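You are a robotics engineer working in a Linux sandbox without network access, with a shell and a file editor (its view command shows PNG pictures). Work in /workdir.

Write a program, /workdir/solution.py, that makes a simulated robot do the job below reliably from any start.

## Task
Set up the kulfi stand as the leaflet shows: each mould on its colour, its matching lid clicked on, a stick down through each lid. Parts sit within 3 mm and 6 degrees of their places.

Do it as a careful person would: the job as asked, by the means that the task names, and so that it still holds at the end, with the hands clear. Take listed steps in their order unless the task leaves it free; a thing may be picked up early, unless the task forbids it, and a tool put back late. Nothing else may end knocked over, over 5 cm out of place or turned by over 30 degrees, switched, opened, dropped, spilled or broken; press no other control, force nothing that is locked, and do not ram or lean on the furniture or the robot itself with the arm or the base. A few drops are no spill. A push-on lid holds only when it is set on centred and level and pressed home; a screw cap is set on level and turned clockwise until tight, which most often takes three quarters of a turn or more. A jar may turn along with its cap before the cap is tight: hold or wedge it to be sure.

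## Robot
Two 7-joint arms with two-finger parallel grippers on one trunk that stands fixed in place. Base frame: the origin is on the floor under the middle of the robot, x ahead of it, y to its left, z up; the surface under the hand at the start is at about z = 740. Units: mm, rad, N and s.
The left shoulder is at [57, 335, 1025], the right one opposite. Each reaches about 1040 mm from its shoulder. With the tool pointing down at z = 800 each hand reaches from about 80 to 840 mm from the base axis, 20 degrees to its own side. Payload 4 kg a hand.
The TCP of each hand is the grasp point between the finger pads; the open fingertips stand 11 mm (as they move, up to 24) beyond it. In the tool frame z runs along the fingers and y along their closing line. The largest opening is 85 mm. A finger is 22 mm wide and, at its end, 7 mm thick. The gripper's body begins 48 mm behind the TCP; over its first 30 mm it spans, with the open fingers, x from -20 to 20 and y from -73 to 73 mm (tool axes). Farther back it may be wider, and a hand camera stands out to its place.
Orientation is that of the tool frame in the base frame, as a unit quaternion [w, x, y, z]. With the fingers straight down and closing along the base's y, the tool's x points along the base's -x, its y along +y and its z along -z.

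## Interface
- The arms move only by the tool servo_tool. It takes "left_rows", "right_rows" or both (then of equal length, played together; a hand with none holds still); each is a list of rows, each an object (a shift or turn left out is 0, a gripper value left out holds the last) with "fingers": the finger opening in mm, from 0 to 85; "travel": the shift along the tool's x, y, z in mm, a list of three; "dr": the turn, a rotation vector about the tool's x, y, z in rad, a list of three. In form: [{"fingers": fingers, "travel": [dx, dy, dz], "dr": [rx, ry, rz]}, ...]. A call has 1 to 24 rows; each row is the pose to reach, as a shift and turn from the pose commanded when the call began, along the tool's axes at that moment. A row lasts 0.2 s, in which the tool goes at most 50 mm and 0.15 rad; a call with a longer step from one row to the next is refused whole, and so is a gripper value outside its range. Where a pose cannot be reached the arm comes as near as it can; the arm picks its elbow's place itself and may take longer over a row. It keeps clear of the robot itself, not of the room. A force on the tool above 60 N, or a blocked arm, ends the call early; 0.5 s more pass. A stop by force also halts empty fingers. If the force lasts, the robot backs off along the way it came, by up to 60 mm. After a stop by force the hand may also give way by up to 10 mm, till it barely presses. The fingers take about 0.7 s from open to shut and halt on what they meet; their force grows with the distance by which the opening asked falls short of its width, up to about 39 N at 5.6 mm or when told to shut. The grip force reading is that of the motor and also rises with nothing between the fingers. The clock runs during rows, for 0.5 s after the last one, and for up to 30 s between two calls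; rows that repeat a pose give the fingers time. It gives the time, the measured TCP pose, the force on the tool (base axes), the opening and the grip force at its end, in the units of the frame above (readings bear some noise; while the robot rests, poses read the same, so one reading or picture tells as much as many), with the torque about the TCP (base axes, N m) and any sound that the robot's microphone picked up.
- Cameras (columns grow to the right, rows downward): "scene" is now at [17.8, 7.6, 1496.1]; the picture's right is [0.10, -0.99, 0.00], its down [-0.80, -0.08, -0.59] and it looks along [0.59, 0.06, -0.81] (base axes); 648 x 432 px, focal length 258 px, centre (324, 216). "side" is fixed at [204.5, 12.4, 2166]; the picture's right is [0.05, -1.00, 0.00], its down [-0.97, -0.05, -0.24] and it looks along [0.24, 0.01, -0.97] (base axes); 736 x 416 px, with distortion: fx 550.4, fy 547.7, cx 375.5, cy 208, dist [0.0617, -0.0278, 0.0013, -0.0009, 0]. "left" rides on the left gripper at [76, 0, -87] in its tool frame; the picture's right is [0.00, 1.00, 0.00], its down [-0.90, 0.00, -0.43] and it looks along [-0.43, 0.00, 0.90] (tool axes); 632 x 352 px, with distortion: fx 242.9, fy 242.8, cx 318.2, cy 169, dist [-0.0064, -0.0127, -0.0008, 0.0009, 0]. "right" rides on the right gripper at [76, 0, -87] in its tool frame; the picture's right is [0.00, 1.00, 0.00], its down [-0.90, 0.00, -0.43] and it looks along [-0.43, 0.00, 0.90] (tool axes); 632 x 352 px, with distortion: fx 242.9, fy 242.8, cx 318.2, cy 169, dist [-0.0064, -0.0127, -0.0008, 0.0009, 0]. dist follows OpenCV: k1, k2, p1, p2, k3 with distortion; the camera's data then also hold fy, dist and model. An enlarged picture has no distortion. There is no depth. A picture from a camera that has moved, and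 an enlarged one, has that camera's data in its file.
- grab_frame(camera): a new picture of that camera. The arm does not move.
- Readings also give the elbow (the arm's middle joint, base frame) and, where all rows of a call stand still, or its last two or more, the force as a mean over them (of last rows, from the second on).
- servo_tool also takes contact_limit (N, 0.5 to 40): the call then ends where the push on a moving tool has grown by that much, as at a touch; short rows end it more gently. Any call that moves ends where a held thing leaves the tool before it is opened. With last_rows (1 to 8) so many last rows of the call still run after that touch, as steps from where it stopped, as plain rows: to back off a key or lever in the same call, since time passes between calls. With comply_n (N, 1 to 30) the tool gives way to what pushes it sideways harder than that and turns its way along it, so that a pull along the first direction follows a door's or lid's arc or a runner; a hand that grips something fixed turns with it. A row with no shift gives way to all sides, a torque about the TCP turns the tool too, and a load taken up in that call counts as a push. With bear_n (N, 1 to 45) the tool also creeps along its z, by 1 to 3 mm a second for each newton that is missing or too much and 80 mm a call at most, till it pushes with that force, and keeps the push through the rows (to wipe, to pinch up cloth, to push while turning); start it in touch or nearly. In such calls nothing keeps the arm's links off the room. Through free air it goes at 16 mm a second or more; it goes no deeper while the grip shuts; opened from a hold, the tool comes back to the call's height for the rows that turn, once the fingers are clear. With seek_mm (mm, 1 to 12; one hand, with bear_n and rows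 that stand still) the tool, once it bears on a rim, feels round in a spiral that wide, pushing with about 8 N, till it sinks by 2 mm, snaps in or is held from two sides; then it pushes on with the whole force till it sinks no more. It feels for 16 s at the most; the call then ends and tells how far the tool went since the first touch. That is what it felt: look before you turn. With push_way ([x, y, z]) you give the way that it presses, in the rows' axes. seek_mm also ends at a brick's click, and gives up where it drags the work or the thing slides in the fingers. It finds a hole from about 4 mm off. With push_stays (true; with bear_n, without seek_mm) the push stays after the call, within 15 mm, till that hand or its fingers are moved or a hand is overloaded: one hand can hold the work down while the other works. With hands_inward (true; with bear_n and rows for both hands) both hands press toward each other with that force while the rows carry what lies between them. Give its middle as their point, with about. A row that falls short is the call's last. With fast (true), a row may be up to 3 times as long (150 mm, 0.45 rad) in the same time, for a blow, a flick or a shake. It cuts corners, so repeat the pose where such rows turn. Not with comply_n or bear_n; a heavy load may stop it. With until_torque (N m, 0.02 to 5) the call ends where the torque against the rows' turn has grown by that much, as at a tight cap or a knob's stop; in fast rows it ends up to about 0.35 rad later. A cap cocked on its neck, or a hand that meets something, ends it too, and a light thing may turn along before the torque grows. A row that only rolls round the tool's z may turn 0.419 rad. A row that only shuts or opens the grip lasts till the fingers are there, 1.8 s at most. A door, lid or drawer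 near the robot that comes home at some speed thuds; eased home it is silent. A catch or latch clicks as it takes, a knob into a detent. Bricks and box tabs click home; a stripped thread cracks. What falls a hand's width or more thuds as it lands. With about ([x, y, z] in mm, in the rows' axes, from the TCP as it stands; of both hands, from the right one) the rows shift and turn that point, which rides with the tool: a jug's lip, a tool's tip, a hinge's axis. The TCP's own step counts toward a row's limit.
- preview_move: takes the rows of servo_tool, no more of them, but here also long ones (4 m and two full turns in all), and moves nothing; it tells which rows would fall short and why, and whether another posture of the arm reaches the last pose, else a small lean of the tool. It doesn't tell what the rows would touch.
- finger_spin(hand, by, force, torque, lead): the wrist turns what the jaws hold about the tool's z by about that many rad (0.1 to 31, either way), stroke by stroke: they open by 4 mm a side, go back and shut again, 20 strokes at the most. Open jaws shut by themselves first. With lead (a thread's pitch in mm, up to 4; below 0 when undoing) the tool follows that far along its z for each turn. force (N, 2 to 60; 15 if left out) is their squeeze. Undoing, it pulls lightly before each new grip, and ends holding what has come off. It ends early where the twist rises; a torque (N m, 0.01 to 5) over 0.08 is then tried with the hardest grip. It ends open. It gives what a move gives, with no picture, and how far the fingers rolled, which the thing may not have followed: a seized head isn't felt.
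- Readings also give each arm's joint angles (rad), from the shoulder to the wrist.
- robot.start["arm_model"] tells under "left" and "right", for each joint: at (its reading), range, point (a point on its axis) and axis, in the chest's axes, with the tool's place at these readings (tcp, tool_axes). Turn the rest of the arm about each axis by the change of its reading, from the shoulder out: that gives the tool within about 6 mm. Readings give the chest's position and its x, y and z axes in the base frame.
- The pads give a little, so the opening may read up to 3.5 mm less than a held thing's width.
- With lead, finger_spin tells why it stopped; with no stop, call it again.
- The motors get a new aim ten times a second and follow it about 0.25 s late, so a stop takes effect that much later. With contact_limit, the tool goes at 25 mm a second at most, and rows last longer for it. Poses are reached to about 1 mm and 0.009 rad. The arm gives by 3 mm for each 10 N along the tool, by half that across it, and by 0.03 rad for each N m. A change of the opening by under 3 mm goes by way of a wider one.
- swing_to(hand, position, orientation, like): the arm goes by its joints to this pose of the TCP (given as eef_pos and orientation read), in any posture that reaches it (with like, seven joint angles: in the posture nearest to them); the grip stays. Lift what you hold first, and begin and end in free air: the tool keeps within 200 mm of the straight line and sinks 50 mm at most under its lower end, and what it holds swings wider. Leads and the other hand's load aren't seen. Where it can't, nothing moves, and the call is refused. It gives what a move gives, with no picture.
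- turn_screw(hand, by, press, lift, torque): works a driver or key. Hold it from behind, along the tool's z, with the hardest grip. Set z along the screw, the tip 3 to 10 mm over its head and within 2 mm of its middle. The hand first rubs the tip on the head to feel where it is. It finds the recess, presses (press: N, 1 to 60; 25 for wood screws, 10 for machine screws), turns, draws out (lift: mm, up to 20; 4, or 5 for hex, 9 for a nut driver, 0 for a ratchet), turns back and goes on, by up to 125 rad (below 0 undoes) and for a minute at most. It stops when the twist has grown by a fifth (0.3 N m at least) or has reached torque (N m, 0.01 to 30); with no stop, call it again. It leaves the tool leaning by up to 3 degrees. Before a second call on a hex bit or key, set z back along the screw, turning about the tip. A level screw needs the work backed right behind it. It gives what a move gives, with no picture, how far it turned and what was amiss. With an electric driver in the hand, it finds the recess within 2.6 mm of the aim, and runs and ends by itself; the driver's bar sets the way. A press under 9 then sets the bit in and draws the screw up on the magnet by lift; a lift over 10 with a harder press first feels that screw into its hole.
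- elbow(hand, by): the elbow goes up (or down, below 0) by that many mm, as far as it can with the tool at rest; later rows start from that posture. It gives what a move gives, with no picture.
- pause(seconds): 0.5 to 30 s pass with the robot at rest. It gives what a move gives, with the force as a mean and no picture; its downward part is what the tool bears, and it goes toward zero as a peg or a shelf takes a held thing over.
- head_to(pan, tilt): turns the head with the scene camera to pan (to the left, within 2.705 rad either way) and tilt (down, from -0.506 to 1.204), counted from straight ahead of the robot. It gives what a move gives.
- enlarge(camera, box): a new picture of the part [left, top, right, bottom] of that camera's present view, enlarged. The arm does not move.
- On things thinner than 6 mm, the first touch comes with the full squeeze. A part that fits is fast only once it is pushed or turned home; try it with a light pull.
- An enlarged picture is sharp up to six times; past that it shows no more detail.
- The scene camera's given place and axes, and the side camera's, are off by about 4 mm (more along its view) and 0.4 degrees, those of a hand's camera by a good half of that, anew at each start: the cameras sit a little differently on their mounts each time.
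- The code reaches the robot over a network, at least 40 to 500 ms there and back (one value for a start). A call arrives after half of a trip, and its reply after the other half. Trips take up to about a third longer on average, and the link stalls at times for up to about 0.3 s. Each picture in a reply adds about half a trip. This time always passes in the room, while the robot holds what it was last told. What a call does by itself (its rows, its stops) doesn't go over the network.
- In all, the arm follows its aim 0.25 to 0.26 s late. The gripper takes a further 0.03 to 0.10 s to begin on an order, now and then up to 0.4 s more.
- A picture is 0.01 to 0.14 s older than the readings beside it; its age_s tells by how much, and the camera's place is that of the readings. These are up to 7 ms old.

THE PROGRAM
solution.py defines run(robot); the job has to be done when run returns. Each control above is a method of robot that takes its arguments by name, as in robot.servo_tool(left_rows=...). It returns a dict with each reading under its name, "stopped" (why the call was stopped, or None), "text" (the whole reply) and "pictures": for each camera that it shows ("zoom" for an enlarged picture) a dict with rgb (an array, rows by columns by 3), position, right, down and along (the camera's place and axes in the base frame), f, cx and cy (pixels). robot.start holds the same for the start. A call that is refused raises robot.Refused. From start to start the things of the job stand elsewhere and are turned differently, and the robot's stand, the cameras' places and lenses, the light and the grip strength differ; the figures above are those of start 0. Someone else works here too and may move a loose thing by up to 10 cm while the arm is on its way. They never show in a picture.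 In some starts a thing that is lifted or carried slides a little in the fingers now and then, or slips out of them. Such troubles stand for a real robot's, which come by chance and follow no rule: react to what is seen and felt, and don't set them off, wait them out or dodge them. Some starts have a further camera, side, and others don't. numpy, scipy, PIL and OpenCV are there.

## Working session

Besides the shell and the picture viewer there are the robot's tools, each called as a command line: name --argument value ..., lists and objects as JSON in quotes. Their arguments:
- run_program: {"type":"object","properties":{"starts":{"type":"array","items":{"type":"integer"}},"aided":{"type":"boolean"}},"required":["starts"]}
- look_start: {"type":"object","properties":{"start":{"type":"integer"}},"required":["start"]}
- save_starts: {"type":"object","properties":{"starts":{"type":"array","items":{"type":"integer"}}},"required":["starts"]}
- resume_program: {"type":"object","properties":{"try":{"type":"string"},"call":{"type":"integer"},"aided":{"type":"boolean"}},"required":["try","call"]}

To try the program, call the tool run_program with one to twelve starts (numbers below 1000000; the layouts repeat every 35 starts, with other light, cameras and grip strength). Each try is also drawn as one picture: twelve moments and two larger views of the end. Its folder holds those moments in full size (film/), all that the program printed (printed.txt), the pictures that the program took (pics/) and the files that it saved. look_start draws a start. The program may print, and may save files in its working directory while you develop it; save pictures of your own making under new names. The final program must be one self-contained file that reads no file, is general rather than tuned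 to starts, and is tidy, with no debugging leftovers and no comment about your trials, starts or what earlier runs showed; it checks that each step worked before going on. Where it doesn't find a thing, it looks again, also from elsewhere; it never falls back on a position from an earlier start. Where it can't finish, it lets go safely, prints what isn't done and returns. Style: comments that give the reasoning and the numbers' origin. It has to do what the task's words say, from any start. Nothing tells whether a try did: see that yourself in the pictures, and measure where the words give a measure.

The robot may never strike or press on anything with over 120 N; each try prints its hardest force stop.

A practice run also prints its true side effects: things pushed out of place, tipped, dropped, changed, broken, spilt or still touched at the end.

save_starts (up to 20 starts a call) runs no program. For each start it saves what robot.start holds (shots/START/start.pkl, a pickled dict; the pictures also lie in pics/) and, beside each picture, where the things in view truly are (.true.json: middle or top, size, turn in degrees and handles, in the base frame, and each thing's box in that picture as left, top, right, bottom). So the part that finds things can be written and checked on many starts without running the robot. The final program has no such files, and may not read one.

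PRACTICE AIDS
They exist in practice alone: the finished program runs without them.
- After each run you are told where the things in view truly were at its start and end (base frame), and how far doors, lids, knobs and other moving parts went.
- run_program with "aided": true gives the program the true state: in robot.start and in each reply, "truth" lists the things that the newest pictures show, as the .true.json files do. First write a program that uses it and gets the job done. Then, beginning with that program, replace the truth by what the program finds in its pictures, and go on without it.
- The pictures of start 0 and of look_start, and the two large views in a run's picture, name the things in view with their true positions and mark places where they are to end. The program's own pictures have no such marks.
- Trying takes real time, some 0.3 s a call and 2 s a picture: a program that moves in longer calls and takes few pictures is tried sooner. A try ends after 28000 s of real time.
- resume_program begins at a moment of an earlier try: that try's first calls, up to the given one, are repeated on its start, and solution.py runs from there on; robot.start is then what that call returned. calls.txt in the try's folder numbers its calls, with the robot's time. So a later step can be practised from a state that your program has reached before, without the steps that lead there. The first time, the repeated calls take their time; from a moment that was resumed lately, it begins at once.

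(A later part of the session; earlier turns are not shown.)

```bash
cd /workdir/dev; cat p5_plan.py
```

```text
# ---------------------------------------------------------------------------
# Choosing a grip
# ---------------------------------------------------------------------------

def sprinkle(blocks, spacing):
    """The corners of blocks, and points about `spacing` apart on their edges and diagonals."""
    points = []
    for block in blocks:
        t = np.linspace(0, 1, int(np.ptp(block, axis=0).max() / spacing) + 2)[:, None, None, None]
        points.append((block[:, None] * t + block[None] * (1 - t)).reshape(-1, 3))
    points = np.concatenate(points)
    return np.concatenate(blocks + [points[np.unique((points / spacing).round(), axis=0, return_index=True)[1]]])


@lru_cache(maxsize=None)
def bulk(shape):
    """Points all over a part. The holder's cover its holes too, which may have fallen over something."""
    if isinstance(shape, Holder):
        return lattice((-HOLDER_L, HOLDER_L), (-HOLDER_W, HOLDER_W), (-HOLDER_T, HOLDER_T), HOLDER_T)
    return sprinkle(shape.blocks, 6)


@lru_cache(maxsize=None)
def hand_points(narrow, wide):
    """Points of the fingers, and of the rest of the hand, as it opens from narrow to wide."""
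    fingers = [block for width in np.linspace(narrow, wide, 3) for block in finger_blocks(width)]
    return sprinkle(fingers, 4), sprinkle(link_blocks(narrow) + link_blocks(wide) + [PALM] + WRIST_BLOCKS, 12)


class Handling:
    """How a kind of part is gripped and set in. Every part is gripped across its z axis.

    width      between the fingers
    grip_at    height on the part of the point that is gripped
    depths     how far the fingertips may reach beyond that point, the best first
    shifts     how far that point may lie off the middle of the pads
    leans      angles (degrees) between part and fingers; above 0 its foot is toward the hand camera
    spins      number of turns about its axis that leave the part the same
    play       the gap on either side as the fingers come down
    sight      the hand camera's distance for a close look
    entry      the rise above its seat at which it is clear of the stand
    aside      how far from its seat it waits, so that the camera sees both
    proud      it has gone in when it stops at most this far above its seat"""
    shifts, spins = (0,), 36

    def __init__(self, play=8.0):
        self.opening, self.release = self.width + 2 * play, self.width + 2 * min(play, 5.0)
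        self.holds = sorted(self.ways_to_hold(), key=lambda hold: hold[0])

    def hold(self, lean, grip_at, shift, depth):
        """The part's pose in the tool's frame."""
        R = turn([0, np.radians(lean), 0]) @ pointing_down(0)
        return Pose(np.array([shift, 0, tip_depth(self.width) - depth]) - R @ (grip_at * UP), R)

    def ways_to_hold(self):
        """(cost, hold) for each."""
        for lean, (rank, depth), shift in itertools.product(self.leans, enumerate(self.depths), self.shifts):
            # Leaning away from the camera, a long part hides behind the fingers.
            cost = 0.04 * abs(lean) + 0.04 * max(0, -lean - 8) + 0.4 * rank + 0.05 * abs(shift)
            yield cost, self.hold(lean, self.grip_at, shift, depth)

    def twins(self, pose):
        """Poses in which the part is just as it is in this one, besides those spun about its axis."""
        return [pose]


class HolderHandling(Handling):
    width, grip_at, depths, leans = 2 * HOLDER_W, 0.0, (2.2, 1.0), (0, 5, -5, 15, -15, 25, -25)
    shifts, spins = (0, 30, -30, 62, -62, 95, -95), 2
    sight, entry, aside, proud = 300.0, PIN_TOP - POST_H + 4, 85.0, 3.0

    def hold(self, lean, grip_at, shift, depth):
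        """Shifts run along the plate, and depths are those of the fingers' lowest corners."""
        lean_rad = np.radians(lean)
        return super().hold(lean, grip_at, 0, (depth - PAD * abs(np.sin(lean_rad))) / np.cos(lean_rad)) * Pose([shift, 0, 0])


class MouldHandling(Handling):
    """By the straight band at its mouth: the cone below would squeeze out of the fingers."""
    width, grip_at, depths = 2 * MOULD_R, (MOULD_CONE_H + MOULD_H) / 2, (14, 9, 4)
    leans = (*range(-30, 66, 5), 80, 95, 110, 125, 140, 180)
    sight, entry, aside, proud = 215.0, POST_H + 2 * HOLDER_T + 6, 0.0, 2.5


class ConeHandling(MouldHandling):
    """For a mould that lies with its mouth too near to something. The pads' upper edges bear on the cone."""
    depths, leans = (9, 4), (60, 75, 90, 105, 120)

    def __init__(self, grip_at):
        self.grip_at, self.width = grip_at, 2 * (MOULD_FOOT_R + np.tan(MOULD_SLOPE) * (grip_at + PAD))
        super().__init__(play=4.0)


class LidHandling(Handling):
    width, grip_at, depths = 2 * LID_R, LID_H / 2, (4.2, 3, 1.5, 0, -1.5)
    leans, shifts = (*range(-36, 37, 4), 45, 54, 66, -45, 112, 118, 126, 135, -135, 180), (0, 5, -5)
    sight, entry, aside, proud = 175.0, MOULD_H - LID_SEAT + 4, 52.0, 5.0


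class CollarHandling(LidHandling):
    """For a lid with no room round its rim."""
    width, grip_at, depths = 2 * COLLAR_R, (LID_H + COLLAR_TOP) / 2, (3, 1)
    leans, shifts = range(-36, 37, 12), (0, 7, -7)


class StickHandling(Handling):
    width, grip_at, depths, leans = 2 * STICK_R, STICK_LENGTH - 17, (13,), range(-12, 37, 4)
    sight, entry, aside, proud = 210.0, LID_SEAT + COLLAR_TOP - STICK_SEAT + 12, 70.0, 10.0

    def ways_to_hold(self):
        yield from super().ways_to_hold()
        # Of leaning fingers only the lowest corner gets down to a stick that lies on the table.
        for lean, grip_at, above in itertools.product((35, 40, 45, 50, 55, 60, 90), (124, 108, 68), (1.4, 6)):
            shift, depth = above * np.cos(np.radians(lean)) - PAD, above * np.sin(np.radians(lean))
            cost = 2 + 0.04 * abs(lean - 45) + 0.02 * (124 - grip_at) - 0.1 * above
            yield cost, self.hold(lean, grip_at, shift, depth)

    def twins(self, pose):
        return [pose, tipped(pose, Stick.middle, np.pi * pose.R[:, 0])]


# The first is the one that sets a part in; the others are makeshifts to get it out of a tight spot.
HANDLINGS = {Holder: [HolderHandling(), HolderHandling(3.5)],
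             Mould: [MouldHandling(), MouldHandling(3.5), ConeHandling(45), ConeHandling(28), ConeHandling(12)],
             Lid: [LidHandling(), CollarHandling(), LidHandling(3.5)],
             Stick: [StickHandling(), StickHandling(3.0)]}


def handling_of(part):
    return HANDLINGS[type(part.shape)][0]


def best_tool_pose(arm, handling, hold, pose, rise, opening, relief, like=None, spare=True):
    """Of the tool poses that have the held part at this pose, the one with the most room.

    It must be in reach there and `rise` mm higher. A plan keeps something to `spare`, since the part
    will sit a little otherwise in the fingers. Gives (cost, tool pose); (inf, None) if there is none."""
    if handling.spins > 2:
        pose = along(pose.p, pose.axis)   # so that at one of the spins the fingers close level
    spun = pose.R @ turn(np.arange(handling.spins)[:, None] * TAU / handling.spins * UP)
    tool = hold.inverse()
    R, p = spun @ tool.R, pose.p + spun @ tool.p
    # Fingers that close on a slope sweep sideways as they come down.
    usable = (R[:, 2, 2] < -0.35) & (abs(R[:, 2, 1]) < 0.6)
    usable &= arm.reaches(p, R, spare) & arm.reaches(p + rise * UP, R, spare)
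    if not usable.any():
        return np.inf, None
    R, p = R[usable], p[usable]
    fingers, body = (points @ R.transpose(0, 2, 1) + p[:, None] for points in hand_points(handling.width, opening))

    def room(points, margin):
        return (points[..., 2] - relief.under(points, margin)).min(1)

    stretch, _, _, roll = arm.posture(p, R)
    cost = (0.01 * np.maximum(stretch - 650, 0) + 0.3 * (roll / np.pi - 1) ** 2 + 5 * abs(R[:, 2, 1])
            + sum(1.0 * (room(fingers, margin) < 1.2) for margin in (4, 8, 14))
            + sum(0.7 * (room(body, margin) < 10) for margin in (16, 30)))
    if like is not None:
        cost += 0.25 * np.arccos(np.clip((np.einsum("ij,nij->n", like, R) - 1) / 2, -1, 1))
    cramped = (room(fingers, 2) < 1.2) | (room(body, 8) < 6)
    cost[cramped] += np.inf if spare else 3
    cost[(room(fingers, 0) < -1) | (room(body, 4) < 3)] = np.inf
    k = cost.argmin()
    return (cost[k], Pose(p[k], R[k])) if np.isfinite(cost[k]) else (np.inf, None)


class Grip:
    """An arm's hold on a part: `hold` is the part's pose in the tool's frame, `pick` the tool's pose
    as it grips. The part goes to its seat, or to the `wayside` pose on the table to be gripped anew."""

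    def __init__(self, arm, part, handling, hold, pick, cost):
        self.arm, self.part, self.handling, self.hold, self.pick = arm, part, handling, hold, pick
        self.way, self.cost, self.wayside, self.troubles = hold, cost, None, 0


def relief_for(scene, part):
    """What the hand must keep off with this part in its seat. The fingers pass close by a lid's own mould."""
    return scene.relief([part, part.base] if part in scene.lids else [part])


def rise_to_free(part, pose, relief):
    """How far a part has to rise to be out of whatever it stands in."""
    return max(15.0, relief.lift(pose(bulk(part.shape)), 2) + 8)


def grips_on(scene, arms, part, pose, handling, present=None, bound=lambda: np.inf):
    """The grips that can take a part from this pose, as long as they may cost less than bound().

    present: the arm that is over the part already, and is therefore preferred as it stands."""
    at_home = np.linalg.norm(pose.p - scene.home(part).p) < 15
    relief = relief_for(scene, part) if at_home else scene.relief([part])
    rise = rise_to_free(part, pose, relief)
    for own_cost, hold in handling.holds:
        if own_cost >= bound():
            return
        for arm, twin in itertools.product(arms, handling.twins(pose)):
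            cost, pick = best_tool_pose(arm, handling, hold, twin, rise + 10, handling.opening, relief,
                                        arm.aim.R if arm is present else None, handling is handling_of(part))
            if pick:
                cost += own_cost + 1.5 * (present not in (None, arm)) + 1.5 * part.botched.count(hold)
                yield Grip(arm, part, handling, hold, pick, cost)


def plan_direct(scene, arms, part, pose, present=None):
    """The best grip that both takes the part from this pose and sets it in its seat, or None."""
    handling, relief, best = handling_of(part), relief_for(scene, part), None
    for grip in grips_on(scene, arms, part, pose, handling, present, lambda: best.cost if best else np.inf):
        grip.cost += best_tool_pose(grip.arm, handling, grip.hold, scene.home(part), handling.entry + 8,
                                    handling.release, relief)[0]
        if grip.cost < (best.cost if best else np.inf):
            best = grip
    return best


def free_spots(relief, near):
    """A few places on bare table, well within its edges and the arms' reach, the roomiest first."""
    spots = lattice((390, 720), (-450, 450), (0, 0), 30)
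    room = relief.elbow_room(spots)
    cost = 0.08 * np.linalg.norm((spots - near)[:, :2], axis=1) - np.minimum(room, 130)
    chosen = []
    for k in np.argsort(cost):
        if len(chosen) < 5 and all(np.linalg.norm(spots[k] - spot) > 130 for spot, _ in chosen):
            chosen.append((spots[k], room[k]))
    return chosen


def plan_detour(scene, arms, grips, onward=True):
    """Picks one of these grips on a part, and a pose on the table in which it can put the part down.

    onward: a direct grip must be possible from there. Gives the grip, or None."""
    part, handling = grips[0].part, grips[0].handling
    relief, size = scene.relief([part]), np.linalg.norm(part.shape.body - part.shape.middle, axis=1).max()
    for spot, room in free_spots(relief, part.middle):
        options = []
        for rest in scene.rests(part, TABLE, 12):
            pose = rest.shifted(spot - rest(part.shape.middle) * [1, 1, 0])
            topples = part in scene.sticks and pose.axis[2] > 0.1
            crowded = room < size + 10 and relief.lift(pose(bulk(part.shape)), 14) > 4
            if crowded or (topples and onward):
                continue
            costs = [grip.cost + best_tool_pose(grip.arm, handling, grip.hold, pose, 45, handling.release, relief,
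                                                spare=onward)[0] for grip in grips]
            if np.isfinite(min(costs)):
                gap = pose(bulk(part.shape))[:, 2].min() - TABLE
                awkward = 2 * (pose.tilt > 0) + 8 * (pose.tilt > 3) + 8 * topples * pose.axis[2] + 0.3 * gap
                options.append((min(costs) + awkward, grips[np.argmin(costs)], pose))
        plans = []
        for cost, grip, pose in sorted(options, key=lambda option: option[0]):
            after = plan_direct(scene, arms, part, scene.grounded(part, pose)) if onward else grip
            if after:
                plans.append((cost + after.cost, grip, pose))
            if len(plans) == 4:
                break
        if plans:
            _, grip, pose = min(plans, key=lambda plan: plan[0])
            grip.wayside = pose
            return grip
    return None


def plan_grip(scene, arms, part, present=None):
    """A grip that takes the part to its seat or, failing that, to a better place to start from. Or None."""
    grip = plan_direct(scene, arms, part, part.pose, present)
    if grip:
        return grip
    choices = []
    for handling in HANDLINGS[type(part.shape)]:
        # The cheapest grip for each arm and lean; the others differ only in where the pads touch.
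        varied = {}
        for grip in sorted(grips_on(scene, arms, part, part.pose, handling, present), key=lambda grip: grip.cost):
            varied.setdefault((grip.arm, *grip.hold.axis.round(2)), grip)
        choices.append(list(varied.values())[:14])
        grip = choices[-1] and plan_detour(scene, arms, choices[-1])
        if grip:
            return grip
    # It takes two goes: the first only brings the part into the open.
    return next(filter(None, (plan_detour(scene, arms, grips, onward=False) for grips in choices if grips)), None)


# ---------------------------------------------------------------------------
# Dragging a part that no grip gets at
# ---------------------------------------------------------------------------

def drawn_back(pose):
    """Where the fingers are out from under the holder, at any lean with which they get under it."""
    return pose.shifted(4 * UP - 70 * pose.axis)


def strokes_for(scene, part, lane):
    """(way in the lane's axes, stroke, gain in room) for the ways in which a part can slide into the open."""
    solids, tall = Solids(scene.blocks([part])), Relief(scene.blocks([part], (LOW, np.inf)))
    points = part.pose(bulk(part.shape)) + 2 * UP
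    tight = min(0, solids.room(points) - 0.5)
    for way in circle(1, 0, n=12):
        free = list(itertools.takewhile(lambda stroke: solids.room(points + stroke) > tight,
                                        np.arange(0, 141, 10)[:, None] * (lane.R @ way)))
        rooms = [np.minimum(tall.elbow_room(points + stroke), 70).mean() - 0.5 * k for k, stroke in enumerate(free)]
        if max(rooms) > rooms[0] + 3:
            yield way, free[np.argmax(rooms)], max(rooms) - rooms[0]


def plan_drag(scene, arms, part):
    """Shut fingers come down just behind the part, or else on it, and draw it along.

    Gives the arm, the tool's pose as it touches, and the stroke; or None."""
    fingers, body = hand_points(0, 0)
    relief, own, low = scene.relief(), Relief(part.blocks()), Relief(scene.blocks([part], (0, LOW)))
    overhead = Solids(scene.blocks([part], (LOW, np.inf)))
    rolls = part is not scene.holder and abs(part.pose.axis[2]) < 0.7
    lane = level(part.middle * [1, 1, 0], np.arctan2(*part.pose.axis[1::-1]) if rolls else part.pose.yaw)
    strokes = list(strokes_for(scene, part, lane))
    size = abs(lane.inverse()(part.body)).max(0)[:2]
    x, y = np.meshgrid(*(Relief.CELL * np.arange(-n, n + 1) for n in (size + 28) // Relief.CELL))
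    spots, options = lane(np.stack([x, y, 0 * x], -1)), []

    for lean, toward, quarter in itertools.product((0, 0.35, 0.6, 0.85, 1.05), np.arange(12) * TAU / 12, range(4)):
        R = level([0, 0, 0], lane.yaw + toward).R @ turn([0, lean, 0]) @ pointing_down(quarter * TAU / 4)
        if (quarter and not lean) or not strokes or not any(arm.reaches(part.middle, R, False) for arm in arms):
            continue
        tips = fingers @ R.T
        edge = tips[tips[:, 2] < tips[:, 2].min() + 0.1].mean(0)
        # The heights of the fingers' lowest edge at which they touch the part, and what is round it.
        tips = spots[:, :, None] + tips[tips[:, 2] < edge[2] + np.ptp(part.body[:, 2]) + 12] - edge
        on_part, on_ground = ((relief.under(tips) - tips[..., 2]).max(-1) for relief in (own, low))
        height, surely = np.maximum(on_part, on_ground), ndimage.grey_erosion(on_part, 5)   # even if 4 mm off
        for way, stroke, gain in strokes:
            bite = np.min([ndimage.shift(surely, -k * way[1::-1], order=0, cval=TABLE) for k in (4, 6, 8)], 0) - height
            on_top = surely > np.maximum(on_ground + 3, on_part - 1)
            # A round thing that is drawn sideways rolls out from under fingers that are on it or lean over it.
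            rolling = rolls * abs(way[1])
            cost = np.minimum(np.where(bite > 2.5, 1.5 - 0.3 * np.minimum(bite, 5) + 2 * rolling * lean, np.inf),
                              np.where(on_top, 1.5 + 4 * rolls + 9 * rolling, np.inf))
            off_middle = abs(x * way[1] - y * way[0]) / (size @ abs(way[1::-1]) + 6)
            cost += 2 * off_middle + lean - 0.1 * gain
            for first in range(0, x.shape[1], 8):   # the best in each 16 mm along the part
                i, j = np.unravel_index(cost[:, first:first + 8].argmin(), cost[:, first:first + 8].shape)
                k = i, first + j
                if np.isfinite(cost[k]):
                    options.append((cost[k], Pose(spots[k] + height[k] * UP - edge, R), stroke))

    def has_room(pose):
        return overhead.room(pose(body)) > 5 and overhead.room(pose(fingers)) > 2 and low.lift(pose(body), 4) < -5

    for _, start, stroke in sorted(options, key=lambda option: option[0]):
        poses = [start.shifted(stroke * t) for t in np.linspace(0, 1, 6)] + [start.raised(4), drawn_back(start)]
        if (all(has_room(pose) and low.lift(pose(fingers), 0) < 1.5 for pose in poses)
                and relief.lift(poses[-1](np.r_[fingers, body]), 2) < 0):
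            for arm in sorted(arms, key=lambda arm: np.linalg.norm(start.p - arm.shoulder)):
                if all(arm.reaches(pose.p, pose.R, True) for pose in poses):
                    return arm, start, stroke
    return None
```

```bash
cd /workdir/dev; cat p2_vision.py
```

```text
# ---------------------------------------------------------------------------
# Pictures
# ---------------------------------------------------------------------------

def ramp(x, low, high):
    return np.clip((x - low) / (high - low), 0, 1)


def chroma(rgb):
    """log(R/G) and log(G/B): the same in light and shade; a colour cast only shifts them."""
    log = np.log(np.asarray(rgb, np.float32) + 4)
    return log[..., 0] - log[..., 1], log[..., 1] - log[..., 2]


# How much a pixel looks like each material, from its chroma less that of the table.
# Typical values: orange (0.6, 0.9), pink (0.9, -0.6), green (-0.8, 0.8), blue (-0.8, -0.7),
# wood (0.14, 0.19), bamboo (0.09, 0.26), white (-0.1, -0.09); gloss pales them toward (0, 0).
MATERIALS = {
    "orange": lambda a, b: ramp(a - 0.1 * b, 0.18, 0.3) * ramp(b, -0.02, 0.08),
    "pink": lambda a, b: ramp(a - b, 0.2, 0.45) * ramp(-b, 0.0, 0.1) * ramp(a, 0.0, 0.12),
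    "green": lambda a, b: ramp(b - a, 0.25, 0.5) * ramp(-a, 0.06, 0.18) * ramp(b, 0.0, 0.1),
    "blue": lambda a, b: ramp(-a - b, 0.2, 0.38) * ramp(-b, 0.14, 0.26) * ramp(-a, -0.06, 0.04),
    "wood": lambda a, b: ramp(a + b, 0.14, 0.26) * ramp(a, 0.03, 0.08) * ramp(-a, -0.34, -0.26) * ramp(b, 0.05, 0.12),
    "bamboo": lambda a, b: ramp(b - 0.7 * a, 0.04, 0.1) * ramp(b, 0.06, 0.14) * ramp(-abs(a - 0.07), -0.22, -0.15),
    "white": lambda a, b: ramp(-a - b, 0.06, 0.14) * ramp(a, -0.27, -0.2) * ramp(b, -0.28, -0.2) * ramp(-b, -0.02, 0.04),
}
MATERIALS["paper"] = lambda a, b: MATERIALS["white"](a, b) * ramp(a, -0.2, -0.14)   # unlike the greenish wall


class Camera:
    """What has been learnt about a camera: its mounting error and its colour cast."""

    def __init__(self):
        self.error = np.zeros(6)   # shift (mm) and turn (rad) in the camera's own axes
        self.table = None          # chroma of the table top


class View:
    """A picture with its camera's place. Pixel k spans k to k + 1."""

    def __init__(self, picture, camera):
        self.camera = camera
        self.rgb = np.asarray(picture["rgb"], np.float32)
        self.size = np.array(self.rgb.shape[1::-1], float)
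        u, _, v = np.linalg.svd(np.array([picture["right"], picture["down"], picture["along"]], float).T)
        self.given = Pose(picture["position"], u @ v)
        self.f = np.array([picture["f"], picture.get("fy", picture["f"])], float)
        self.centre = np.array([picture["cx"], picture["cy"]], float)
        self.dist = picture.get("dist")
        self.hidden = np.zeros(self.rgb.shape[:2], np.uint8)   # pixels that tell nothing
        self.wooden = self.hidden.copy()                       # pixels with a board behind them
        self.screens = []
        self._maps = {}

    @property
    def place(self):
        return self.given * Pose(self.camera.error[:3], turn(self.camera.error[3:]))

    @property
    def eye(self):
        return self.place.p

    def project(self, points):
        place = self.place
        v = (np.asarray(points, float) - place.p) @ place.R
        xy = v[..., :2] / np.maximum(v[..., 2:], 5.0)
        if self.dist is not None:
            k1, k2, p1, p2, k3 = self.dist
            x, y = np.clip(xy[..., 0], -2, 2), np.clip(xy[..., 1], -2, 2)
            r2 = np.minimum(x * x + y * y, 2.5)
            radial = r2 * (k1 + r2 * (k2 + r2 * k3))
            xy = xy + np.stack([x * radial + 2 * p1 * x * y + p2 * (r2 + 2 * x * x),
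                                y * radial + 2 * p2 * x * y + p1 * (r2 + 2 * y * y)], -1)
        return xy * self.f + self.centre

    def scale(self, points):
        """Pixels a millimetre at these points."""
        place = self.place
        return self.f[0] / np.maximum((np.asarray(points) - place.p) @ place.axis, 5.0)

    def learn_table(self):
        """Notes the camera's colour cast: most of the work area is bare table."""
        x, y = np.meshgrid(np.arange(350, 900, 10), np.arange(-550, 550, 10))
        points = np.stack([x.ravel(), y.ravel(), np.full(x.size, TABLE)], 1)
        j, i = self.project(points[self.sees(points)]).astype(int).T
        self.camera.table = np.median(chroma(cv2.blur(self.rgb, (3, 3))[i, j]), axis=1)

    def shade(self, material):
        if material not in self._maps:
            smooth = cv2.GaussianBlur(self.rgb, (0, 0), 0.8)
            a, b = chroma(smooth)
            a, b = a - self.camera.table[0], b - self.camera.table[1]
            like = MATERIALS[material.split()[-1]](a, b)
            if material.startswith("deep"):   # tells paint from steel that mirrors it
                like = like * ramp(np.hypot(a, b), 0.3, 0.5)
            if material == "bamboo" and self.wooden.any():   # it is only a little yellower than the boards
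                yellow = b - 1.4 * a
                wood = min(np.median(yellow[self.wooden > 0]), 0.03)
                like = np.where(self.wooden, like * ramp(yellow - wood, 0.035, 0.08), like)
            # The chroma of near-black pixels (the gripper) is noise.
            floor = {"white": (45, 60), "paper": (35, 50), "wood": (35, 50), "bamboo": (35, 50)}.get(material, (14, 24))
            like = like * ramp(smooth.max(-1), *floor)
            if material == "paper":   # closes the holes that print leaves, up to 70 mm at a metre
                size = 2 * int(0.035 * self.f[0]) + 1
                like = cv2.morphologyEx(cv2.medianBlur(like.astype(np.float32), 5), cv2.MORPH_CLOSE, np.ones((size, size)))
            self._maps[material] = like
        return self._maps[material]

    def read(self, image, uv, outside):
        """Nearest-pixel values; `outside` stands for what is hidden or out of the picture."""
        ij = np.floor(np.clip(uv, -1, self.size)).astype(int)
        inside = ((ij >= 0) & (ij < self.size)).all(-1)
        ij = np.clip(ij, 0, self.size.astype(int) - 1)
        i, j = ij[..., 1], ij[..., 0]
        return np.where(inside & (self.hidden[i, j] == 0), image[i, j], outside)

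    def sees(self, points):
        """Whether points are in the picture, and behind neither the hand nor one of the screens."""
        seen = self.read(np.ones_like(self.hidden), self.project(points), 0) > 0
        eye = self.eye
        for planes in self.screens:
            # The stretch of each ray that lies within all the planes of a convex body.
            start, rate = planes[:, :3] @ eye + planes[:, 3], (points - eye) @ planes[:, :3].T
            crossing = -start / np.where(abs(rate) < 1e-9, 1e-9, rate)
            enters = np.where(rate < 0, crossing, 0).max(1)
            leaves = np.where(rate < 0, 1, np.minimum(crossing, 1)).min(1)
            seen &= enters >= leaves
        return seen

    def screen(self, bodies, target, grow):
        """Notes which convex bodies, grown by so many mm, may hide points near the target."""
        def bounds(points):
            uv = self.project(points)
            pad = (grow + 12) * self.scale(points).max()
            return uv.min(0) - pad, uv.max(0) + pad

        low, high = bounds(target)
        self.screens = [ConvexHull(body).equations - [0, 0, 0, grow] for body in bodies
                        if (bounds(body)[0] < high).all() and (bounds(body)[1] > low).all()]

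    def paint(self, image, points, value, grow=0.0):
        """Fills the outline of a convex body, grown by so many mm."""
        hull = cv2.convexHull(np.clip(self.project(points) - 0.5, -4000, 4000).round().astype(np.int32))
        cv2.fillConvexPoly(image, hull, value)
        if grow:
            width = int(min(200, 2 * grow * self.scale(np.mean(points, 0)))) + 1
            cv2.polylines(image, [hull], True, value, width)


# ---------------------------------------------------------------------------
# Shapes: what outline a thing makes in a picture
# ---------------------------------------------------------------------------

def circle(radius, z, x=0.0, n=48, phase=0.0):
    t = (np.arange(n) + phase) * TAU / n
    return np.stack([x + radius * np.cos(t), radius * np.sin(t), np.full(n, float(z))], 1)


def lathe(*profile, n=48, at=(0, 0, 0)):
    """A round body from (height, radius) pairs."""
    return np.concatenate([circle(radius, z, n=n) for z, radius in profile]) + at


def box(x, y, z):
    return np.array([[i, j, k] for i in x for j in y for k in z], float)


def rectangle(x, y, z):
    return np.array([[x[0], y[0], z], [x[1], y[0], z], [x[1], y[1], z], [x[0], y[1], z]], float)


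def walk(corners, spacing):
    """Evenly spaced points round a closed polygon, with its direction at each."""
    sides = np.roll(corners, -1, 0) - corners
    lengths = np.linalg.norm(sides, axis=1)
    ends = np.cumsum(lengths)
    n = max(12, int(ends[-1] / spacing))
    s = (np.arange(n) + 0.5) * ends[-1] / n
    k = np.searchsorted(ends, s)
    return corners[k] + sides[k] * (1 - (ends[k] - s) / lengths[k])[:, None], unit(sides[k])


def flatten(points, eye, toward):
    """Central projection from the eye onto a plane across the line of sight."""
    v = (points - eye) @ turn(swing(UP, unit(toward - eye)))
    return (1000 * v[:, :2] / np.maximum(v[:, 2:], 1.0)).astype(np.float32)


def rim(corners, eye, spacing, middle=None):
    """Points on a closed line, and for each the way across the line of sight that leads outward."""
    points, tangents = walk(corners, spacing)
    middle = corners.mean(0) if middle is None else middle
    out = unit(np.cross(tangents, points - eye))
    return points, out * np.sign(((points - middle) * out).sum(1))[:, None]


def silhouette(body, eye, spacing):
    order = cv2.convexHull(flatten(body, eye, body.mean(0)), returnPoints=False)[:, 0]
    return rim(body[order], eye, spacing, body.mean(0))


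def covered(points, body, eye):
    """Which points lie, as seen from the eye, within the outline of a convex body."""
    middle = body.mean(0)
    hull = cv2.convexHull(flatten(body, eye, middle))
    return np.array([cv2.pointPolygonTest(hull, (float(u), float(v)), False) > 0
                     for u, v in flatten(points, eye, middle)], bool)


OUTLINE, CREASE, MOUTH = range(3)


class Edge:
    """Points of a thing (own frame) that show as an edge, with the way out of the material.

    A crease lies within the material and is told by shading alone. So is a mouth,
    which is known to be darker inside than its rim."""

    def __init__(self, material, points, out, keep=slice(None), kind=OUTLINE):
        self.material, self.points, self.out, self.kind = material, points[keep], out[keep], kind


def mouth(material, radius, z, eye, spacing):
    points, out = rim(circle(radius, z), eye, spacing)
    return Edge(material, points, -out, kind=MOUTH)


class Shape:
    """body: its outline; blocks: rough convex parts that take up room; core: points within the
    material; middle: what it turns about in a fit; slack: how far that may lie from the material;
    swell: by how many pixels its outline may seem too wide or narrow without that telling its distance."""
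    spacing, slack, swell = 2.5, 2.0, 0.0

    def edges(self, eye):
        return [Edge(self.material, *silhouette(self.body, eye, self.spacing))]

    def cores(self):
        return [(self.material, self.core)]


class Mould(Shape):
    """Origin in the middle of its foot, as with lids and sticks."""
    middle = MOULD_H / 2 * UP
    body = lathe((0, MOULD_FOOT_R), (MOULD_CONE_H, MOULD_R), (MOULD_H - 1, MOULD_R), (MOULD_H, MOULD_R - 0.6))
    blocks = [lathe((0, MOULD_FOOT_R), (MOULD_CONE_H, MOULD_R), (MOULD_H, MOULD_R), n=16)]
    core = lathe((6, 9), (22, 10), (38, 12), (54, 13), (68, 14), (82, 15), n=8)

    def __init__(self, colour):
        self.material = colour

    def edges(self, eye):
        edges = super().edges(eye)
        if eye[2] > MOULD_H:
            edges.append(mouth(self.material, MOULD_MOUTH_R, MOULD_H, eye, 2.5))
        return edges


class Lid(Shape):
    spacing, middle = 2.0, LID_H / 2 * UP
    body = lathe((0, LID_R), (LID_H - 0.8, LID_R), (LID_H, LID_R - 0.8))
    blocks = [lathe((0, LID_R), (LID_H, LID_R), n=16), lathe((LID_H, COLLAR_R + 1), (COLLAR_TOP, COLLAR_R), n=12)]
    collar = lathe((LID_H, COLLAR_R), (COLLAR_TOP, COLLAR_R), n=24)
    core = np.r_[circle(21, LID_H, n=16), circle(13, LID_H, n=10)]

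    def __init__(self, colour):
        self.material = colour

    def edges(self, eye):
        points, out = silhouette(self.body, eye, self.spacing)
        edges = [Edge(self.material, points, out, ~covered(points, self.blocks[1], eye))]
        points, out = silhouette(self.collar, eye, self.spacing)
        edges.append(Edge(self.material, points, out, ~covered(points, self.body, eye)))
        if eye[2] < 0:
            edges.append(mouth(self.material, LID_MOUTH_R, 0, eye, 2.5))
        if eye[2] < -0.6 * np.linalg.norm(eye):
            edges.append(mouth(self.material, LID_HOLE_R, LID_DEPTH, eye, 1.0))
        if eye[2] > COLLAR_TOP:
            edges.append(mouth(self.material, COLLAR_MOUTH_R, COLLAR_TOP, eye, 1.0))
            edges.append(Edge(self.material, *rim(circle(COLLAR_R, COLLAR_TOP), eye, 2.0), kind=CREASE))
            points, out = rim(circle(LID_R - 0.4, LID_H - 0.2), eye, 2.5)
            edges.append(Edge(self.material, points, out, unit(points[:, :2]) @ unit(eye)[:2] > 0.2, CREASE))
        return edges


class Stick(Shape):
    material, middle, swell = "bamboo", STICK_LENGTH / 2 * UP, 1.0
    body = lathe((0, STICK_R), (STICK_LENGTH, STICK_R), n=24)
    blocks = [lathe((0, STICK_R), (STICK_LENGTH, STICK_R), n=8)]
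    core = np.linspace(2, STICK_LENGTH - 2, 24)[:, None] * UP

    def edges(self, eye):
        # Only its ends tell where it is along its length, so they get more points than its sides.
        points, out = silhouette(self.body, eye, 0.5)
        at_end = abs(points[:, 2] - STICK_LENGTH / 2) > STICK_LENGTH / 2 - 0.01
        return [Edge(self.material, points, out, at_end | (np.arange(len(points)) % 5 == 0))]


class Holder(Shape):
    """Origin in the middle of the plate, x along it. Both faces are alike."""
    material, spacing, middle = "white", 4.0, np.zeros(3)
    body = box((-HOLDER_L, HOLDER_L), (-HOLDER_W, HOLDER_W), (-HOLDER_T, HOLDER_T))
    blocks = [body]
    core = np.r_[box((0, -62, 62, -120, 120), (0, -12, 12), (0,)), box(np.arange(-140, 141, 28), (-24, 24), (0,))]

    def edges(self, eye):
        # Its narrow sides face the table and take on its colour, so the upper face counts for more.
        near = HOLDER_T * np.sign(eye[2])
        face = rectangle((-HOLDER_L, HOLDER_L), (-HOLDER_W, HOLDER_W), near)
        edges = [Edge("white", *rim(face, eye, self.spacing))]
        for x, radius in [(x, HOLE_R) for x in SEATS] + [(x, PIN_HOLE_R) for x in (-POST_X, POST_X)]:
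            points, out = rim(circle(radius, near, x), eye, 2.5)
            edges.append(Edge("white", points, -out))
        return edges


class Stand(Shape):
    """Origin in the middle of the plate's top, x from orange to blue. It is known by its stripes."""
    material, middle, slack = "stripes", np.zeros(3), 90.0
    body = box((-STAND_L, STAND_L), (-STAND_W, STAND_W), (-STAND_T, 0))
    blocks = [body] + [lathe((0, radius), (top, radius), n=12, at=(x, 0, 0))
                       for places, radius, top in ((SEATS, RING_R, RING_H), ((-POST_X, POST_X), POST_R, POST_H),
                                                   ((-POST_X, POST_X), PIN_R, PIN_TOP)) for x in places]

    def edges(self, eye):
        edges = []
        for colour, x in zip(COLOURS, SEATS):
            points, out = rim(rectangle((x - STRIPE_W, x + STRIPE_W), (-STRIPE_L, STRIPE_L), 0), eye, 3.0)
            # The ring on each stripe reaches its sides and spoils the edge there.
            ring = lathe((0, RING_R + 2), (RING_H, RING_R + 2), n=16, at=(x, 0, 0))
            edges.append(Edge("deep " + colour, points, out, ~covered(points, ring, eye)))
        return edges

    def cores(self):
        return [("deep " + colour, box((x, x - 13, x + 13), (0, -39, 39, -25, 25), (0,)))
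                for colour, x in zip(COLOURS, SEATS)]


class Board(Shape):
    """Origin in the middle of its top, y along it, with a row of sockets or rings at x."""
    material, spacing, middle = "wood", 8.0, np.zeros(3)
    body = box((-BOARD_W, BOARD_W), (-BOARD_L, BOARD_L), (-BOARD_T, 0))
    core = box((0, -80, 80, -20, 20, -50, 50), (0, -145, 145, -100, 100, -50, 50), (0,))

    def __init__(self, x, radius, height):
        self.blocks = [self.body] + [lathe((0, radius), (height, radius), n=12, at=(x, y, 0)) for y in BOARD_ROW]


class Leaflet(Shape):
    """Origin in the middle of its foot, x toward its back."""
    material, spacing, middle, slack = "paper", 12.0, np.zeros(3), 15.0
    body = np.r_[box((0, 3), (-LEAFLET_W, LEAFLET_W), (0,)),
                 box((LEAFLET_BACK, LEAFLET_BACK + 3), (-LEAFLET_W, LEAFLET_W), (LEAFLET_H,))]
    blocks = [box((LEAFLET_BACK * t, 200), (-LEAFLET_W, LEAFLET_W), (0, LEAFLET_H * (t + 0.125)))
              for t in np.arange(8) / 8]
    core = np.array([[LEAFLET_BACK * t, y, LEAFLET_H * t] for t in np.linspace(0.04, 0.96, 7)
                     for y in np.linspace(-200, 200, 11)])


# ---------------------------------------------------------------------------
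# Finding shapes in pictures
# ---------------------------------------------------------------------------

def lattice(x, y, z, grid):
    """Points `grid` mm apart within three ranges."""
    return np.stack(np.meshgrid(*(np.arange(low, high + 0.1, grid) for low, high in (x, y, z))), -1).reshape(-1, 3)


def hunt(shape, sights, rests, places, grid):
    """Tries each way of resting at each of the places, which lie `grid` mm apart.

    sights: (view, how much each pixel looks like each material). A place scores by the material
    within the outline, less that just outside it. Gives (score, pose) of the best in each region."""
    def shade(material, points, unknown):
        return np.mean([view.read(shades[material], view.project(points), unknown) for view, shades in sights], 0)

    def promising(middles):
        """Only places with some of the material near the thing's middle are worth a score."""
        votes = np.zeros(len(middles))
        for view, shades in sights:
            reach = int(2 * shape.slack * np.median(view.scale(middles))) + 1
            near = np.min([cv2.dilate(image, np.ones((reach, reach), np.uint8)) for image in shades.values()], 0)
            votes += view.read(near, view.project(middles), 0) > 0.5
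        found = np.flatnonzero(votes >= min(2, len(sights)))
        return found[::len(found) // 3000 + 1]

    groups, worth = [], {}
    for rest in rests:
        height = round(float(rest(shape.middle)[2]))
        if height not in worth:
            worth[height] = places[promising(places + height * UP)]
        spots = worth[height] - rest(shape.middle) * [1, 1, 0]
        spots = spots[spots[:, 2] + rest(shape.body)[:, 2].min() > TABLE - grid]
        score = np.mean([shade(material, spots[:, None] + rest(core), 0.3).mean(1)
                         for material, core in shape.cores()], 0)
        regions = (spots[:, 0] // 160) * 100 + spots[:, 1] // 160
        for region in np.unique(regions[score > 0.45]):
            best = np.flatnonzero(regions == region)
            best = best[np.argsort(-score[best])[:60]]
            groups.append((score[best], spots[best], rest))
    found = []
    for score, spots, rest in sorted(groups, key=lambda group: -group[0][0])[:40 * len(sights) ** 2]:
        for view, shades in sights:
            outline = [e for e in shape.edges(rest.shifted(spots[0]).inverse()(view.eye))
                       if e.kind == OUTLINE and len(e.points)]
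            total = sum(len(e.points) for e in outline)
            for e in outline:
                around = rest((e.points + (2 + 0.5 * grid) * e.out)[::max(1, total // 60)])
                spill = view.read(shades[e.material], view.project(spots[:, None] + around), 0.2)
                score = score - spill.mean(1) * len(e.points) / total / len(sights)
        found.append((float(score.max()), rest.shifted(spots[score.argmax()])))
    return found


def match_edges(shape, pose, view, reach, creases):
    """Looks across each edge, up to `reach` mm either way, for the step in the picture.

    Gives the visible points, their normals in the picture, where the step is, and which had one."""
    edges = [e for e in shape.edges(pose.inverse()(view.eye)) if len(e.points) and (creases or e.kind == OUTLINE)]
    matches = []
    for material, kind in sorted({(e.material, e.kind) for e in edges}):
        group = [e for e in edges if (e.material, e.kind) == (material, kind)]
        points, out = np.concatenate([e.points for e in group]), np.concatenate([e.out for e in group])
        seen = view.sees(pose(points))
        if not seen.any():
            continue
        points, out = points[seen], out[seen]
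        uv = view.project(pose(points))
        ahead = view.project(pose(points + 0.2 * np.cross(out, unit(points - pose.inverse()(view.eye))))) - uv
        normal = unit(ahead[:, ::-1] * [1, -1])
        normal *= np.sign(((view.project(pose(points + 0.2 * out)) - uv) * normal).sum(1))[:, None]
        limit = np.clip(reach * view.scale(pose(points)), 1.5, 90)
        steps = np.arange(-np.ceil(limit.max()) - 4, np.ceil(limit.max()) + 4.1, 0.5)
        lines = uv[:, None] + steps[:, None] * normal[:, None]
        at = [lines[..., 1] - 0.5, lines[..., 0] - 0.5]
        colour = np.stack([ndimage.map_coordinates(view.rgb[..., c], at, order=1, mode="nearest") for c in range(3)], -1)
        contrast = (2 * np.linalg.norm(ndimage.gaussian_filter1d(colour, 1.8, axis=1, order=1), axis=-1)
                    / (ndimage.gaussian_filter1d(colour.mean(-1), 4, axis=1) + 25))
        like = ndimage.map_coordinates(view.shade(material), at, order=1, mode="nearest")
        inner, outer = np.roll(like, 5, 1), np.roll(like, -5, 1)   # 2.5 pixels to either side
        weight = inner * (1 - 0.75 * outer) if kind == OUTLINE else np.maximum(inner, outer)
        if kind == MOUTH:
            weight = weight * (ndimage.gaussian_filter1d(colour.mean(-1), 1.8, axis=1, order=1) < 0)
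        peak = (contrast >= np.roll(contrast, 1, 1)) & (contrast >= np.roll(contrast, -1, 1))
        score = (np.sqrt(contrast) * weight * peak * (abs(steps) <= limit[:, None])
                 * view.read(np.ones_like(view.hidden), lines, 0) * (1 - 0.3 * (steps / limit[:, None]) ** 2))
        row, k = np.arange(len(points)), np.clip(score.argmax(1), 1, len(steps) - 2)
        a, b, c = (contrast[row, k + d] for d in (-1, 0, 1))
        offset = steps[k] + 0.25 * np.clip((a - c) / np.minimum(a - 2 * b + c, -1e-9), -1, 1)
        good = (score[row, k] > 0.035) & (b > 0.012)
        matches.append((points, normal, uv + offset[:, None] * normal, good))
    return [np.concatenate(column) for column in zip(*matches)] if matches else None


def slid_into_place(pose, views):
    """A stick's sides fit anywhere along its line. Gives the pose on that line that takes in most bamboo."""
    s = np.arange(-STICK_LENGTH, 2 * STICK_LENGTH)
    line = pose(s[:, None] * UP)
    votes = sum(view.sees(line) * (view.read(view.shade("bamboo"), view.project(line), 0) - 0.4) for view in views)
    shifts = s[:len(s) - int(STICK_LENGTH) + 1]
    totals = np.convolve(votes, np.ones(int(STICK_LENGTH)), "valid") - 0.02 * abs(shifts)
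    return pose.shifted(shifts[totals.argmax()] * pose.axis)


class Fit:
    """pose, and how far the pictures bear it out: the share of its visible edges that was
    found (support), the share of its core in the right material (fill), the points seen.
    error: that of the camera which was calibrated along with it."""

    def __init__(self, pose, support=0.0, fill=0.0, seen=0, error=None):
        self.pose, self.support, self.fill, self.seen, self.error = pose, support, fill, seen, error

    def good(self):
        """Right fits score 0.7 to 1 on both counts; in dim light one of the two may sag."""
        return min(self.support, self.fill) >= 0.5 and self.support + self.fill >= 1.2 and self.seen >= 20


FREE = (30, 30, 30, 0.5, 0.5, 0.5)
FLAT = (30, 30, 0.02, 1e-4, 1e-4, 0.5)   # lying level at a known height


def fit(shape, guess, views, reaches, slack=FREE, frame=None, calibrate=None):
    """Moves the shape until its edges lie on those of the pictures, with ever shorter reaches.

    slack: how far it may be off the guess (mm, rad), along and about the axes of `frame`;
    without one, the base's axes through the shape's middle.
    calibrate: (camera, slack) if that camera's mounting error is to be fitted too."""
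    middle, axes = (frame.p, frame.R) if frame else (guess(shape.middle), np.eye(3))
    camera, camera_slack = calibrate or (Camera(), ())
    sigma, error = np.r_[slack, camera_slack], camera.error
    x = np.zeros(len(sigma))

    def apply(x):
        """The pose that these numbers stand for; they set the camera's error too."""
        if calibrate:
            camera.error = error + x[6:]
        spin = turn(axes @ x[3:6])
        return Pose(middle + axes @ x[:3] + spin @ (guess.p - middle), spin @ guess.R)

    def misfit(x, matches):
        pose, parts = apply(x), []
        for view, (points, normals, steps, good) in matches:
            r = ((view.project(pose(points)) - steps) * normals).sum(1)
            parts.append(r - np.clip(r[good].sum() / max(1, good.sum()), -shape.swell, shape.swell))
        return np.concatenate(parts)

    for reach in reaches:
        pose = apply(x)
        matches = [(view, match_edges(shape, pose, view, reach, reach <= 1.6)) for view in views]
        matches = [(view, m) for view, m in matches if m]
        if not matches:
            camera.error = error
            return Fit(guess, error=error)
        good = np.concatenate([m[3] for _, m in matches])
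        scale = np.concatenate([view.scale(pose(m[0])) for view, m in matches])
        noise = np.maximum(0.25 * reach * scale, 0.5)   # pixels
        # Neighbouring points err together, so all of them count like some forty.
        share = min(1.0, 40 * len(matches) / max(1, good.sum()))
        for _ in range(5):
            r = misfit(x, matches)
            nudge = np.tile([1e-2] * 3 + [1e-4] * 3, len(x) // 6)
            J = np.stack([(misfit(x + d, matches) - r) / d.sum() for d in np.diag(nudge)], 1)
            w = share * good / noise ** 2 / (1 + (r / noise) ** 2) ** 1.5
            x = x - np.linalg.solve(J.T @ (J * w[:, None]) + np.diag(sigma ** -2.0), J.T @ (w * r) + x / sigma ** 2)
    close = good & (abs(misfit(x, matches)) < np.maximum(0.4 * scale, 1.1))
    pose = apply(x)
    filled = np.concatenate([view.read(view.shade(material), view.project(pose(core)), 0)[view.sees(pose(core))]
                             for view in views for material, core in shape.cores()])
    found = Fit(pose, close.mean(), (filled if len(filled) else close).mean(), len(close), camera.error)
    camera.error = error
    return found
```

```bash
cd /workdir; cat dev/ed.py dev/lg.sh; grep -h "JUDGED 2 stick" runs/020_start*/log.txt | cut -c1-170 | head -70
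```

```text
def sub(f,a,b,n=1):
    s=open(f).read(); assert s.count(a)>=1,(f,a); assert n==0 or s.count(a)==n,(f,a,s.count(a)); open(f,'w').write(s.replace(a,b))
def between(f,a,b,new):
    s=open(f).read(); i=s.index(a); j=s.index(b,i) if b else len(s); open(f,'w').write(s[:i]+new+s[j:])
B,D,V,A,S,P,J='p1_base.py p1b_dims.py p2_vision.py p3_arm.py p4_scene.py p5_plan.py p6_job.py'.split()
#!/bin/sh
# lg.sh run pattern before after width
grep -v "     fit\| press \[" /workdir/runs/$1/log.txt | cut -c1-${5:-170} | grep -B${3:-3} -A${4:-6} -m${6:-1} "$2"
[754 t1373] JUDGED 2 stick for the orange mould True [ 1.5 -0.7 -0.6] tilt 0.3  ERR [-0.6  0.5 -0.1] tilt 0
[754 t1373] JUDGED 2 stick for the green mould True [ 0.1 -0.4 -1.2] tilt 0.2  ERR [-0.4  0.8 -0.7] tilt 0
[754 t1373] JUDGED 2 stick for the pink mould True [ 1.  -0.2 -0.6] tilt 0.2  ERR [-0.9  1.  -1.1] tilt 1
[754 t1373] JUDGED 2 stick for the blue mould True [ 1.3  0.1 -1.4] tilt 0.1  ERR [-0.9  0.3 -0.9] tilt 0
[698 t1012] JUDGED 2 stick for the orange mould True [-0.9  0.7 -0.9] tilt 0.6  ERR [ 0.2 -1.1 -0.4] tilt 0
[698 t1012] JUDGED 2 stick for the green mould True [-0.7  2.  -3.7] tilt 0.3  ERR [-0.8 -1.6 -3.2] tilt 0
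[698 t1012] JUDGED 2 stick for the pink mould True [-1.7  0.6 -0.6] tilt 1.0  ERR [-1.  -2.  -0.1] tilt 0
[698 t1012] JUDGED 2 stick for the blue mould True [-0.3  0.8 -1.2] tilt 1.8  ERR [-0.8 -0.7 -1.7] tilt 2
[738 t1075] JUDGED 2 stick for the orange mould True [-1.2  1.  -1.8] tilt 0.6  ERR [-0.1 -0.8 -1.3] tilt 0
[738 t1075] JUDGED 2 stick for the green mould True [-0.5  1.9 -2.7] tilt 0.2  ERR [ 0.4 -0.7 -3.2] tilt 1
[738 t1075] JUDGED 2 stick for the pink mould True [-1.5  1.  -0.7] tilt 0.6  ERR [-0.8 -1.5 -0.2] tilt 0
[738 t1075] JUDGED 2 stick for the blue mould True [ 0.   0.9 -0.9] tilt 2.1  ERR [-0.5 -0.5 -1.4] tilt 2
[775 t1136] JUDGED 2 stick for the orange mould True [-1.1  0.6 -1.7] tilt 0.6  ERR [-0.  -1.1 -1.2] tilt 0
[775 t1136] JUDGED 2 stick for the green mould True [ 0.6  1.3 -3.3] tilt 0.5  ERR [-0.5 -0.4 -3.8] tilt 1
[775 t1136] JUDGED 2 stick for the pink mould True [-1.4  1.  -0.6] tilt 0.6  ERR [-0.7 -1.5 -0.1] tilt 0
[775 t1136] JUDGED 2 stick for the blue mould True [-0.2  0.7 -1.2] tilt 1.4  ERR [-0.6 -0.7 -1.7] tilt 2
[744 t1395] JUDGED 2 stick for the orange mould True [-0.4 -0.1 -1.7] tilt 0.4  ERR [ 0.6 -0.5 -2.2] tilt 1
[744 t1395] JUDGED 2 stick for the green mould True [ 0.4 -0.5 -2.5] tilt 0.3  ERR [ 0.4 -0.9 -2. ] tilt 0
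[744 t1395] JUDGED 2 stick for the pink mould True [ 0.3  0.7 -1.4] tilt 1.6  ERR [ 0.3  0.3 -1.9] tilt 2
[744 t1395] JUDGED 2 stick for the blue mould False [ 0.7 -0.7 -1.2] tilt 0.6  ERR [ 1.6 -1.1 -1.7] tilt 1
[751 t1409] JUDGED 2 stick for the blue mould True [-0.1 -0.8 -2.1] tilt 0.4  ERR [ 0.8 -1.2 -2.6] tilt 1
[506 t868] JUDGED 2 stick for the orange mould True [-0.9 -0.3 -1.6] tilt 0.2  ERR [ 0.1 -1.7 -1.1] tilt 0
[506 t868] JUDGED 2 stick for the green mould True [-0.3 -0.8 -1.4] tilt 0.3  ERR [-0.2 -1.  -0.9] tilt 0
[506 t868] JUDGED 2 stick for the pink mould True [-0.7  0.7 -0.9] tilt 0.1  ERR [ 0.4 -0.4 -0.4] tilt 0
[506 t868] JUDGED 2 stick for the blue mould True [-0.4  0.3 -1. ] tilt 0.2  ERR [-0.3  0.3 -0.5] tilt 0
[618 t1026] JUDGED 2 stick for the orange mould True [-0.3  0.2 -1.9] tilt 0.1  ERR [ 0.1 -1.1 -1.4] tilt 0
[618 t1026] JUDGED 2 stick for the green mould True [ 0.7 -2.  -3. ] tilt 0.5  ERR [ 0.  -2.2 -2.5] tilt 0
[618 t1026] JUDGED 2 stick for the pink mould True [-1.3 -0.6 -1.5] tilt 0.4  ERR [ 0.  -1.8 -1. ] tilt 0
[618 t1026] JUDGED 2 stick for the blue mould True [-0.9 -1.5 -1.6] tilt 0.1  ERR [ 1.4 -0.7 -2.1] tilt 1
[646 t1072] JUDGED 2 stick for the orange mould True [-0.3 -0.  -0.7] tilt 0.1  ERR [ 0.1 -1.2 -0.2] tilt 0
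[646 t1072] JUDGED 2 stick for the green mould True [ 0.7 -1.9 -2.1] tilt 0.3  ERR [ 0.1 -1.1 -1.6] tilt 0
[646 t1072] JUDGED 2 stick for the pink mould True [-1.3 -0.3 -1. ] tilt 0.3  ERR [ 0.  -1.5 -0.5] tilt 0
[646 t1072] JUDGED 2 stick for the blue mould True [-1.1 -1.  -0.6] tilt 0.3  ERR [ 1.1 -0.2 -1.1] tilt 1
[649 t1043] JUDGED 2 stick for the orange mould True [ 1.   0.3 -0.8] tilt 0.3  ERR [ 0.5  0.8 -0.3] tilt 0
[649 t1043] JUDGED 2 stick for the green mould True [ 1.4 -0.2 -1.4] tilt 0.9  ERR [ 1.7  0.7 -0.9] tilt 0
[649 t1043] JUDGED 2 stick for the pink mould True [-0.8  0.  -0.7] tilt 0.3  ERR [ 0.3  0.3 -0.2] tilt 0
[649 t1043] JUDGED 2 stick for the blue mould True [-0.3  0.7 -0.5] tilt 0.5  ERR [ 0.7 -0.7 -0. ] tilt 0
```

```bash
cd /workdir; ls runs/ | tail -30; ls runs/020_start1; ls runs/020_start1/film; cat runs/020_start1/printed.txt; tail -3 runs/020_start1/calls.txt | cut -c1-300
```

```text
016_start13
016_start19
016_start2
016_start3
016_start4
017_start0
017_start16
017_start4
017_start5
017_start6
017_start7
017_start8
017_start9
018_start9
019_start10
019_start11
019_start12
019_start14
019_start15
019_start17
019_start4
019_start7
020_start1
020_start12
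020_start14
020_start15
020_start17
020_start18
020_start3
020_start5
calls.txt
film
film.png
fits.pkl
log.txt
pics
printed.txt
solution.py
00_0s.png
01_59s.png
02_111s.png
03_154s.png
04_243s.png
05_375s.png
06_572s.png
07_708s.png
08_829s.png
09_955s.png
10_1180s.png
11_1383s.png
The left arm was stopped: chaos: the held thing left the tool.
The right arm was stopped: chaos: the held thing left the tool.
The right arm was stopped: chaos: the held thing left the tool.
The right arm was stopped: chaos: the held thing left the tool.
The left arm was stopped: chaos: the held thing left the tool.
The kulfi stand is set up.
calls 757 pics 164 real 1004 cpu 91
755 1377.0 s pause
756 1381.4 s servo_tool
757 1382.8 s servo_tool
```

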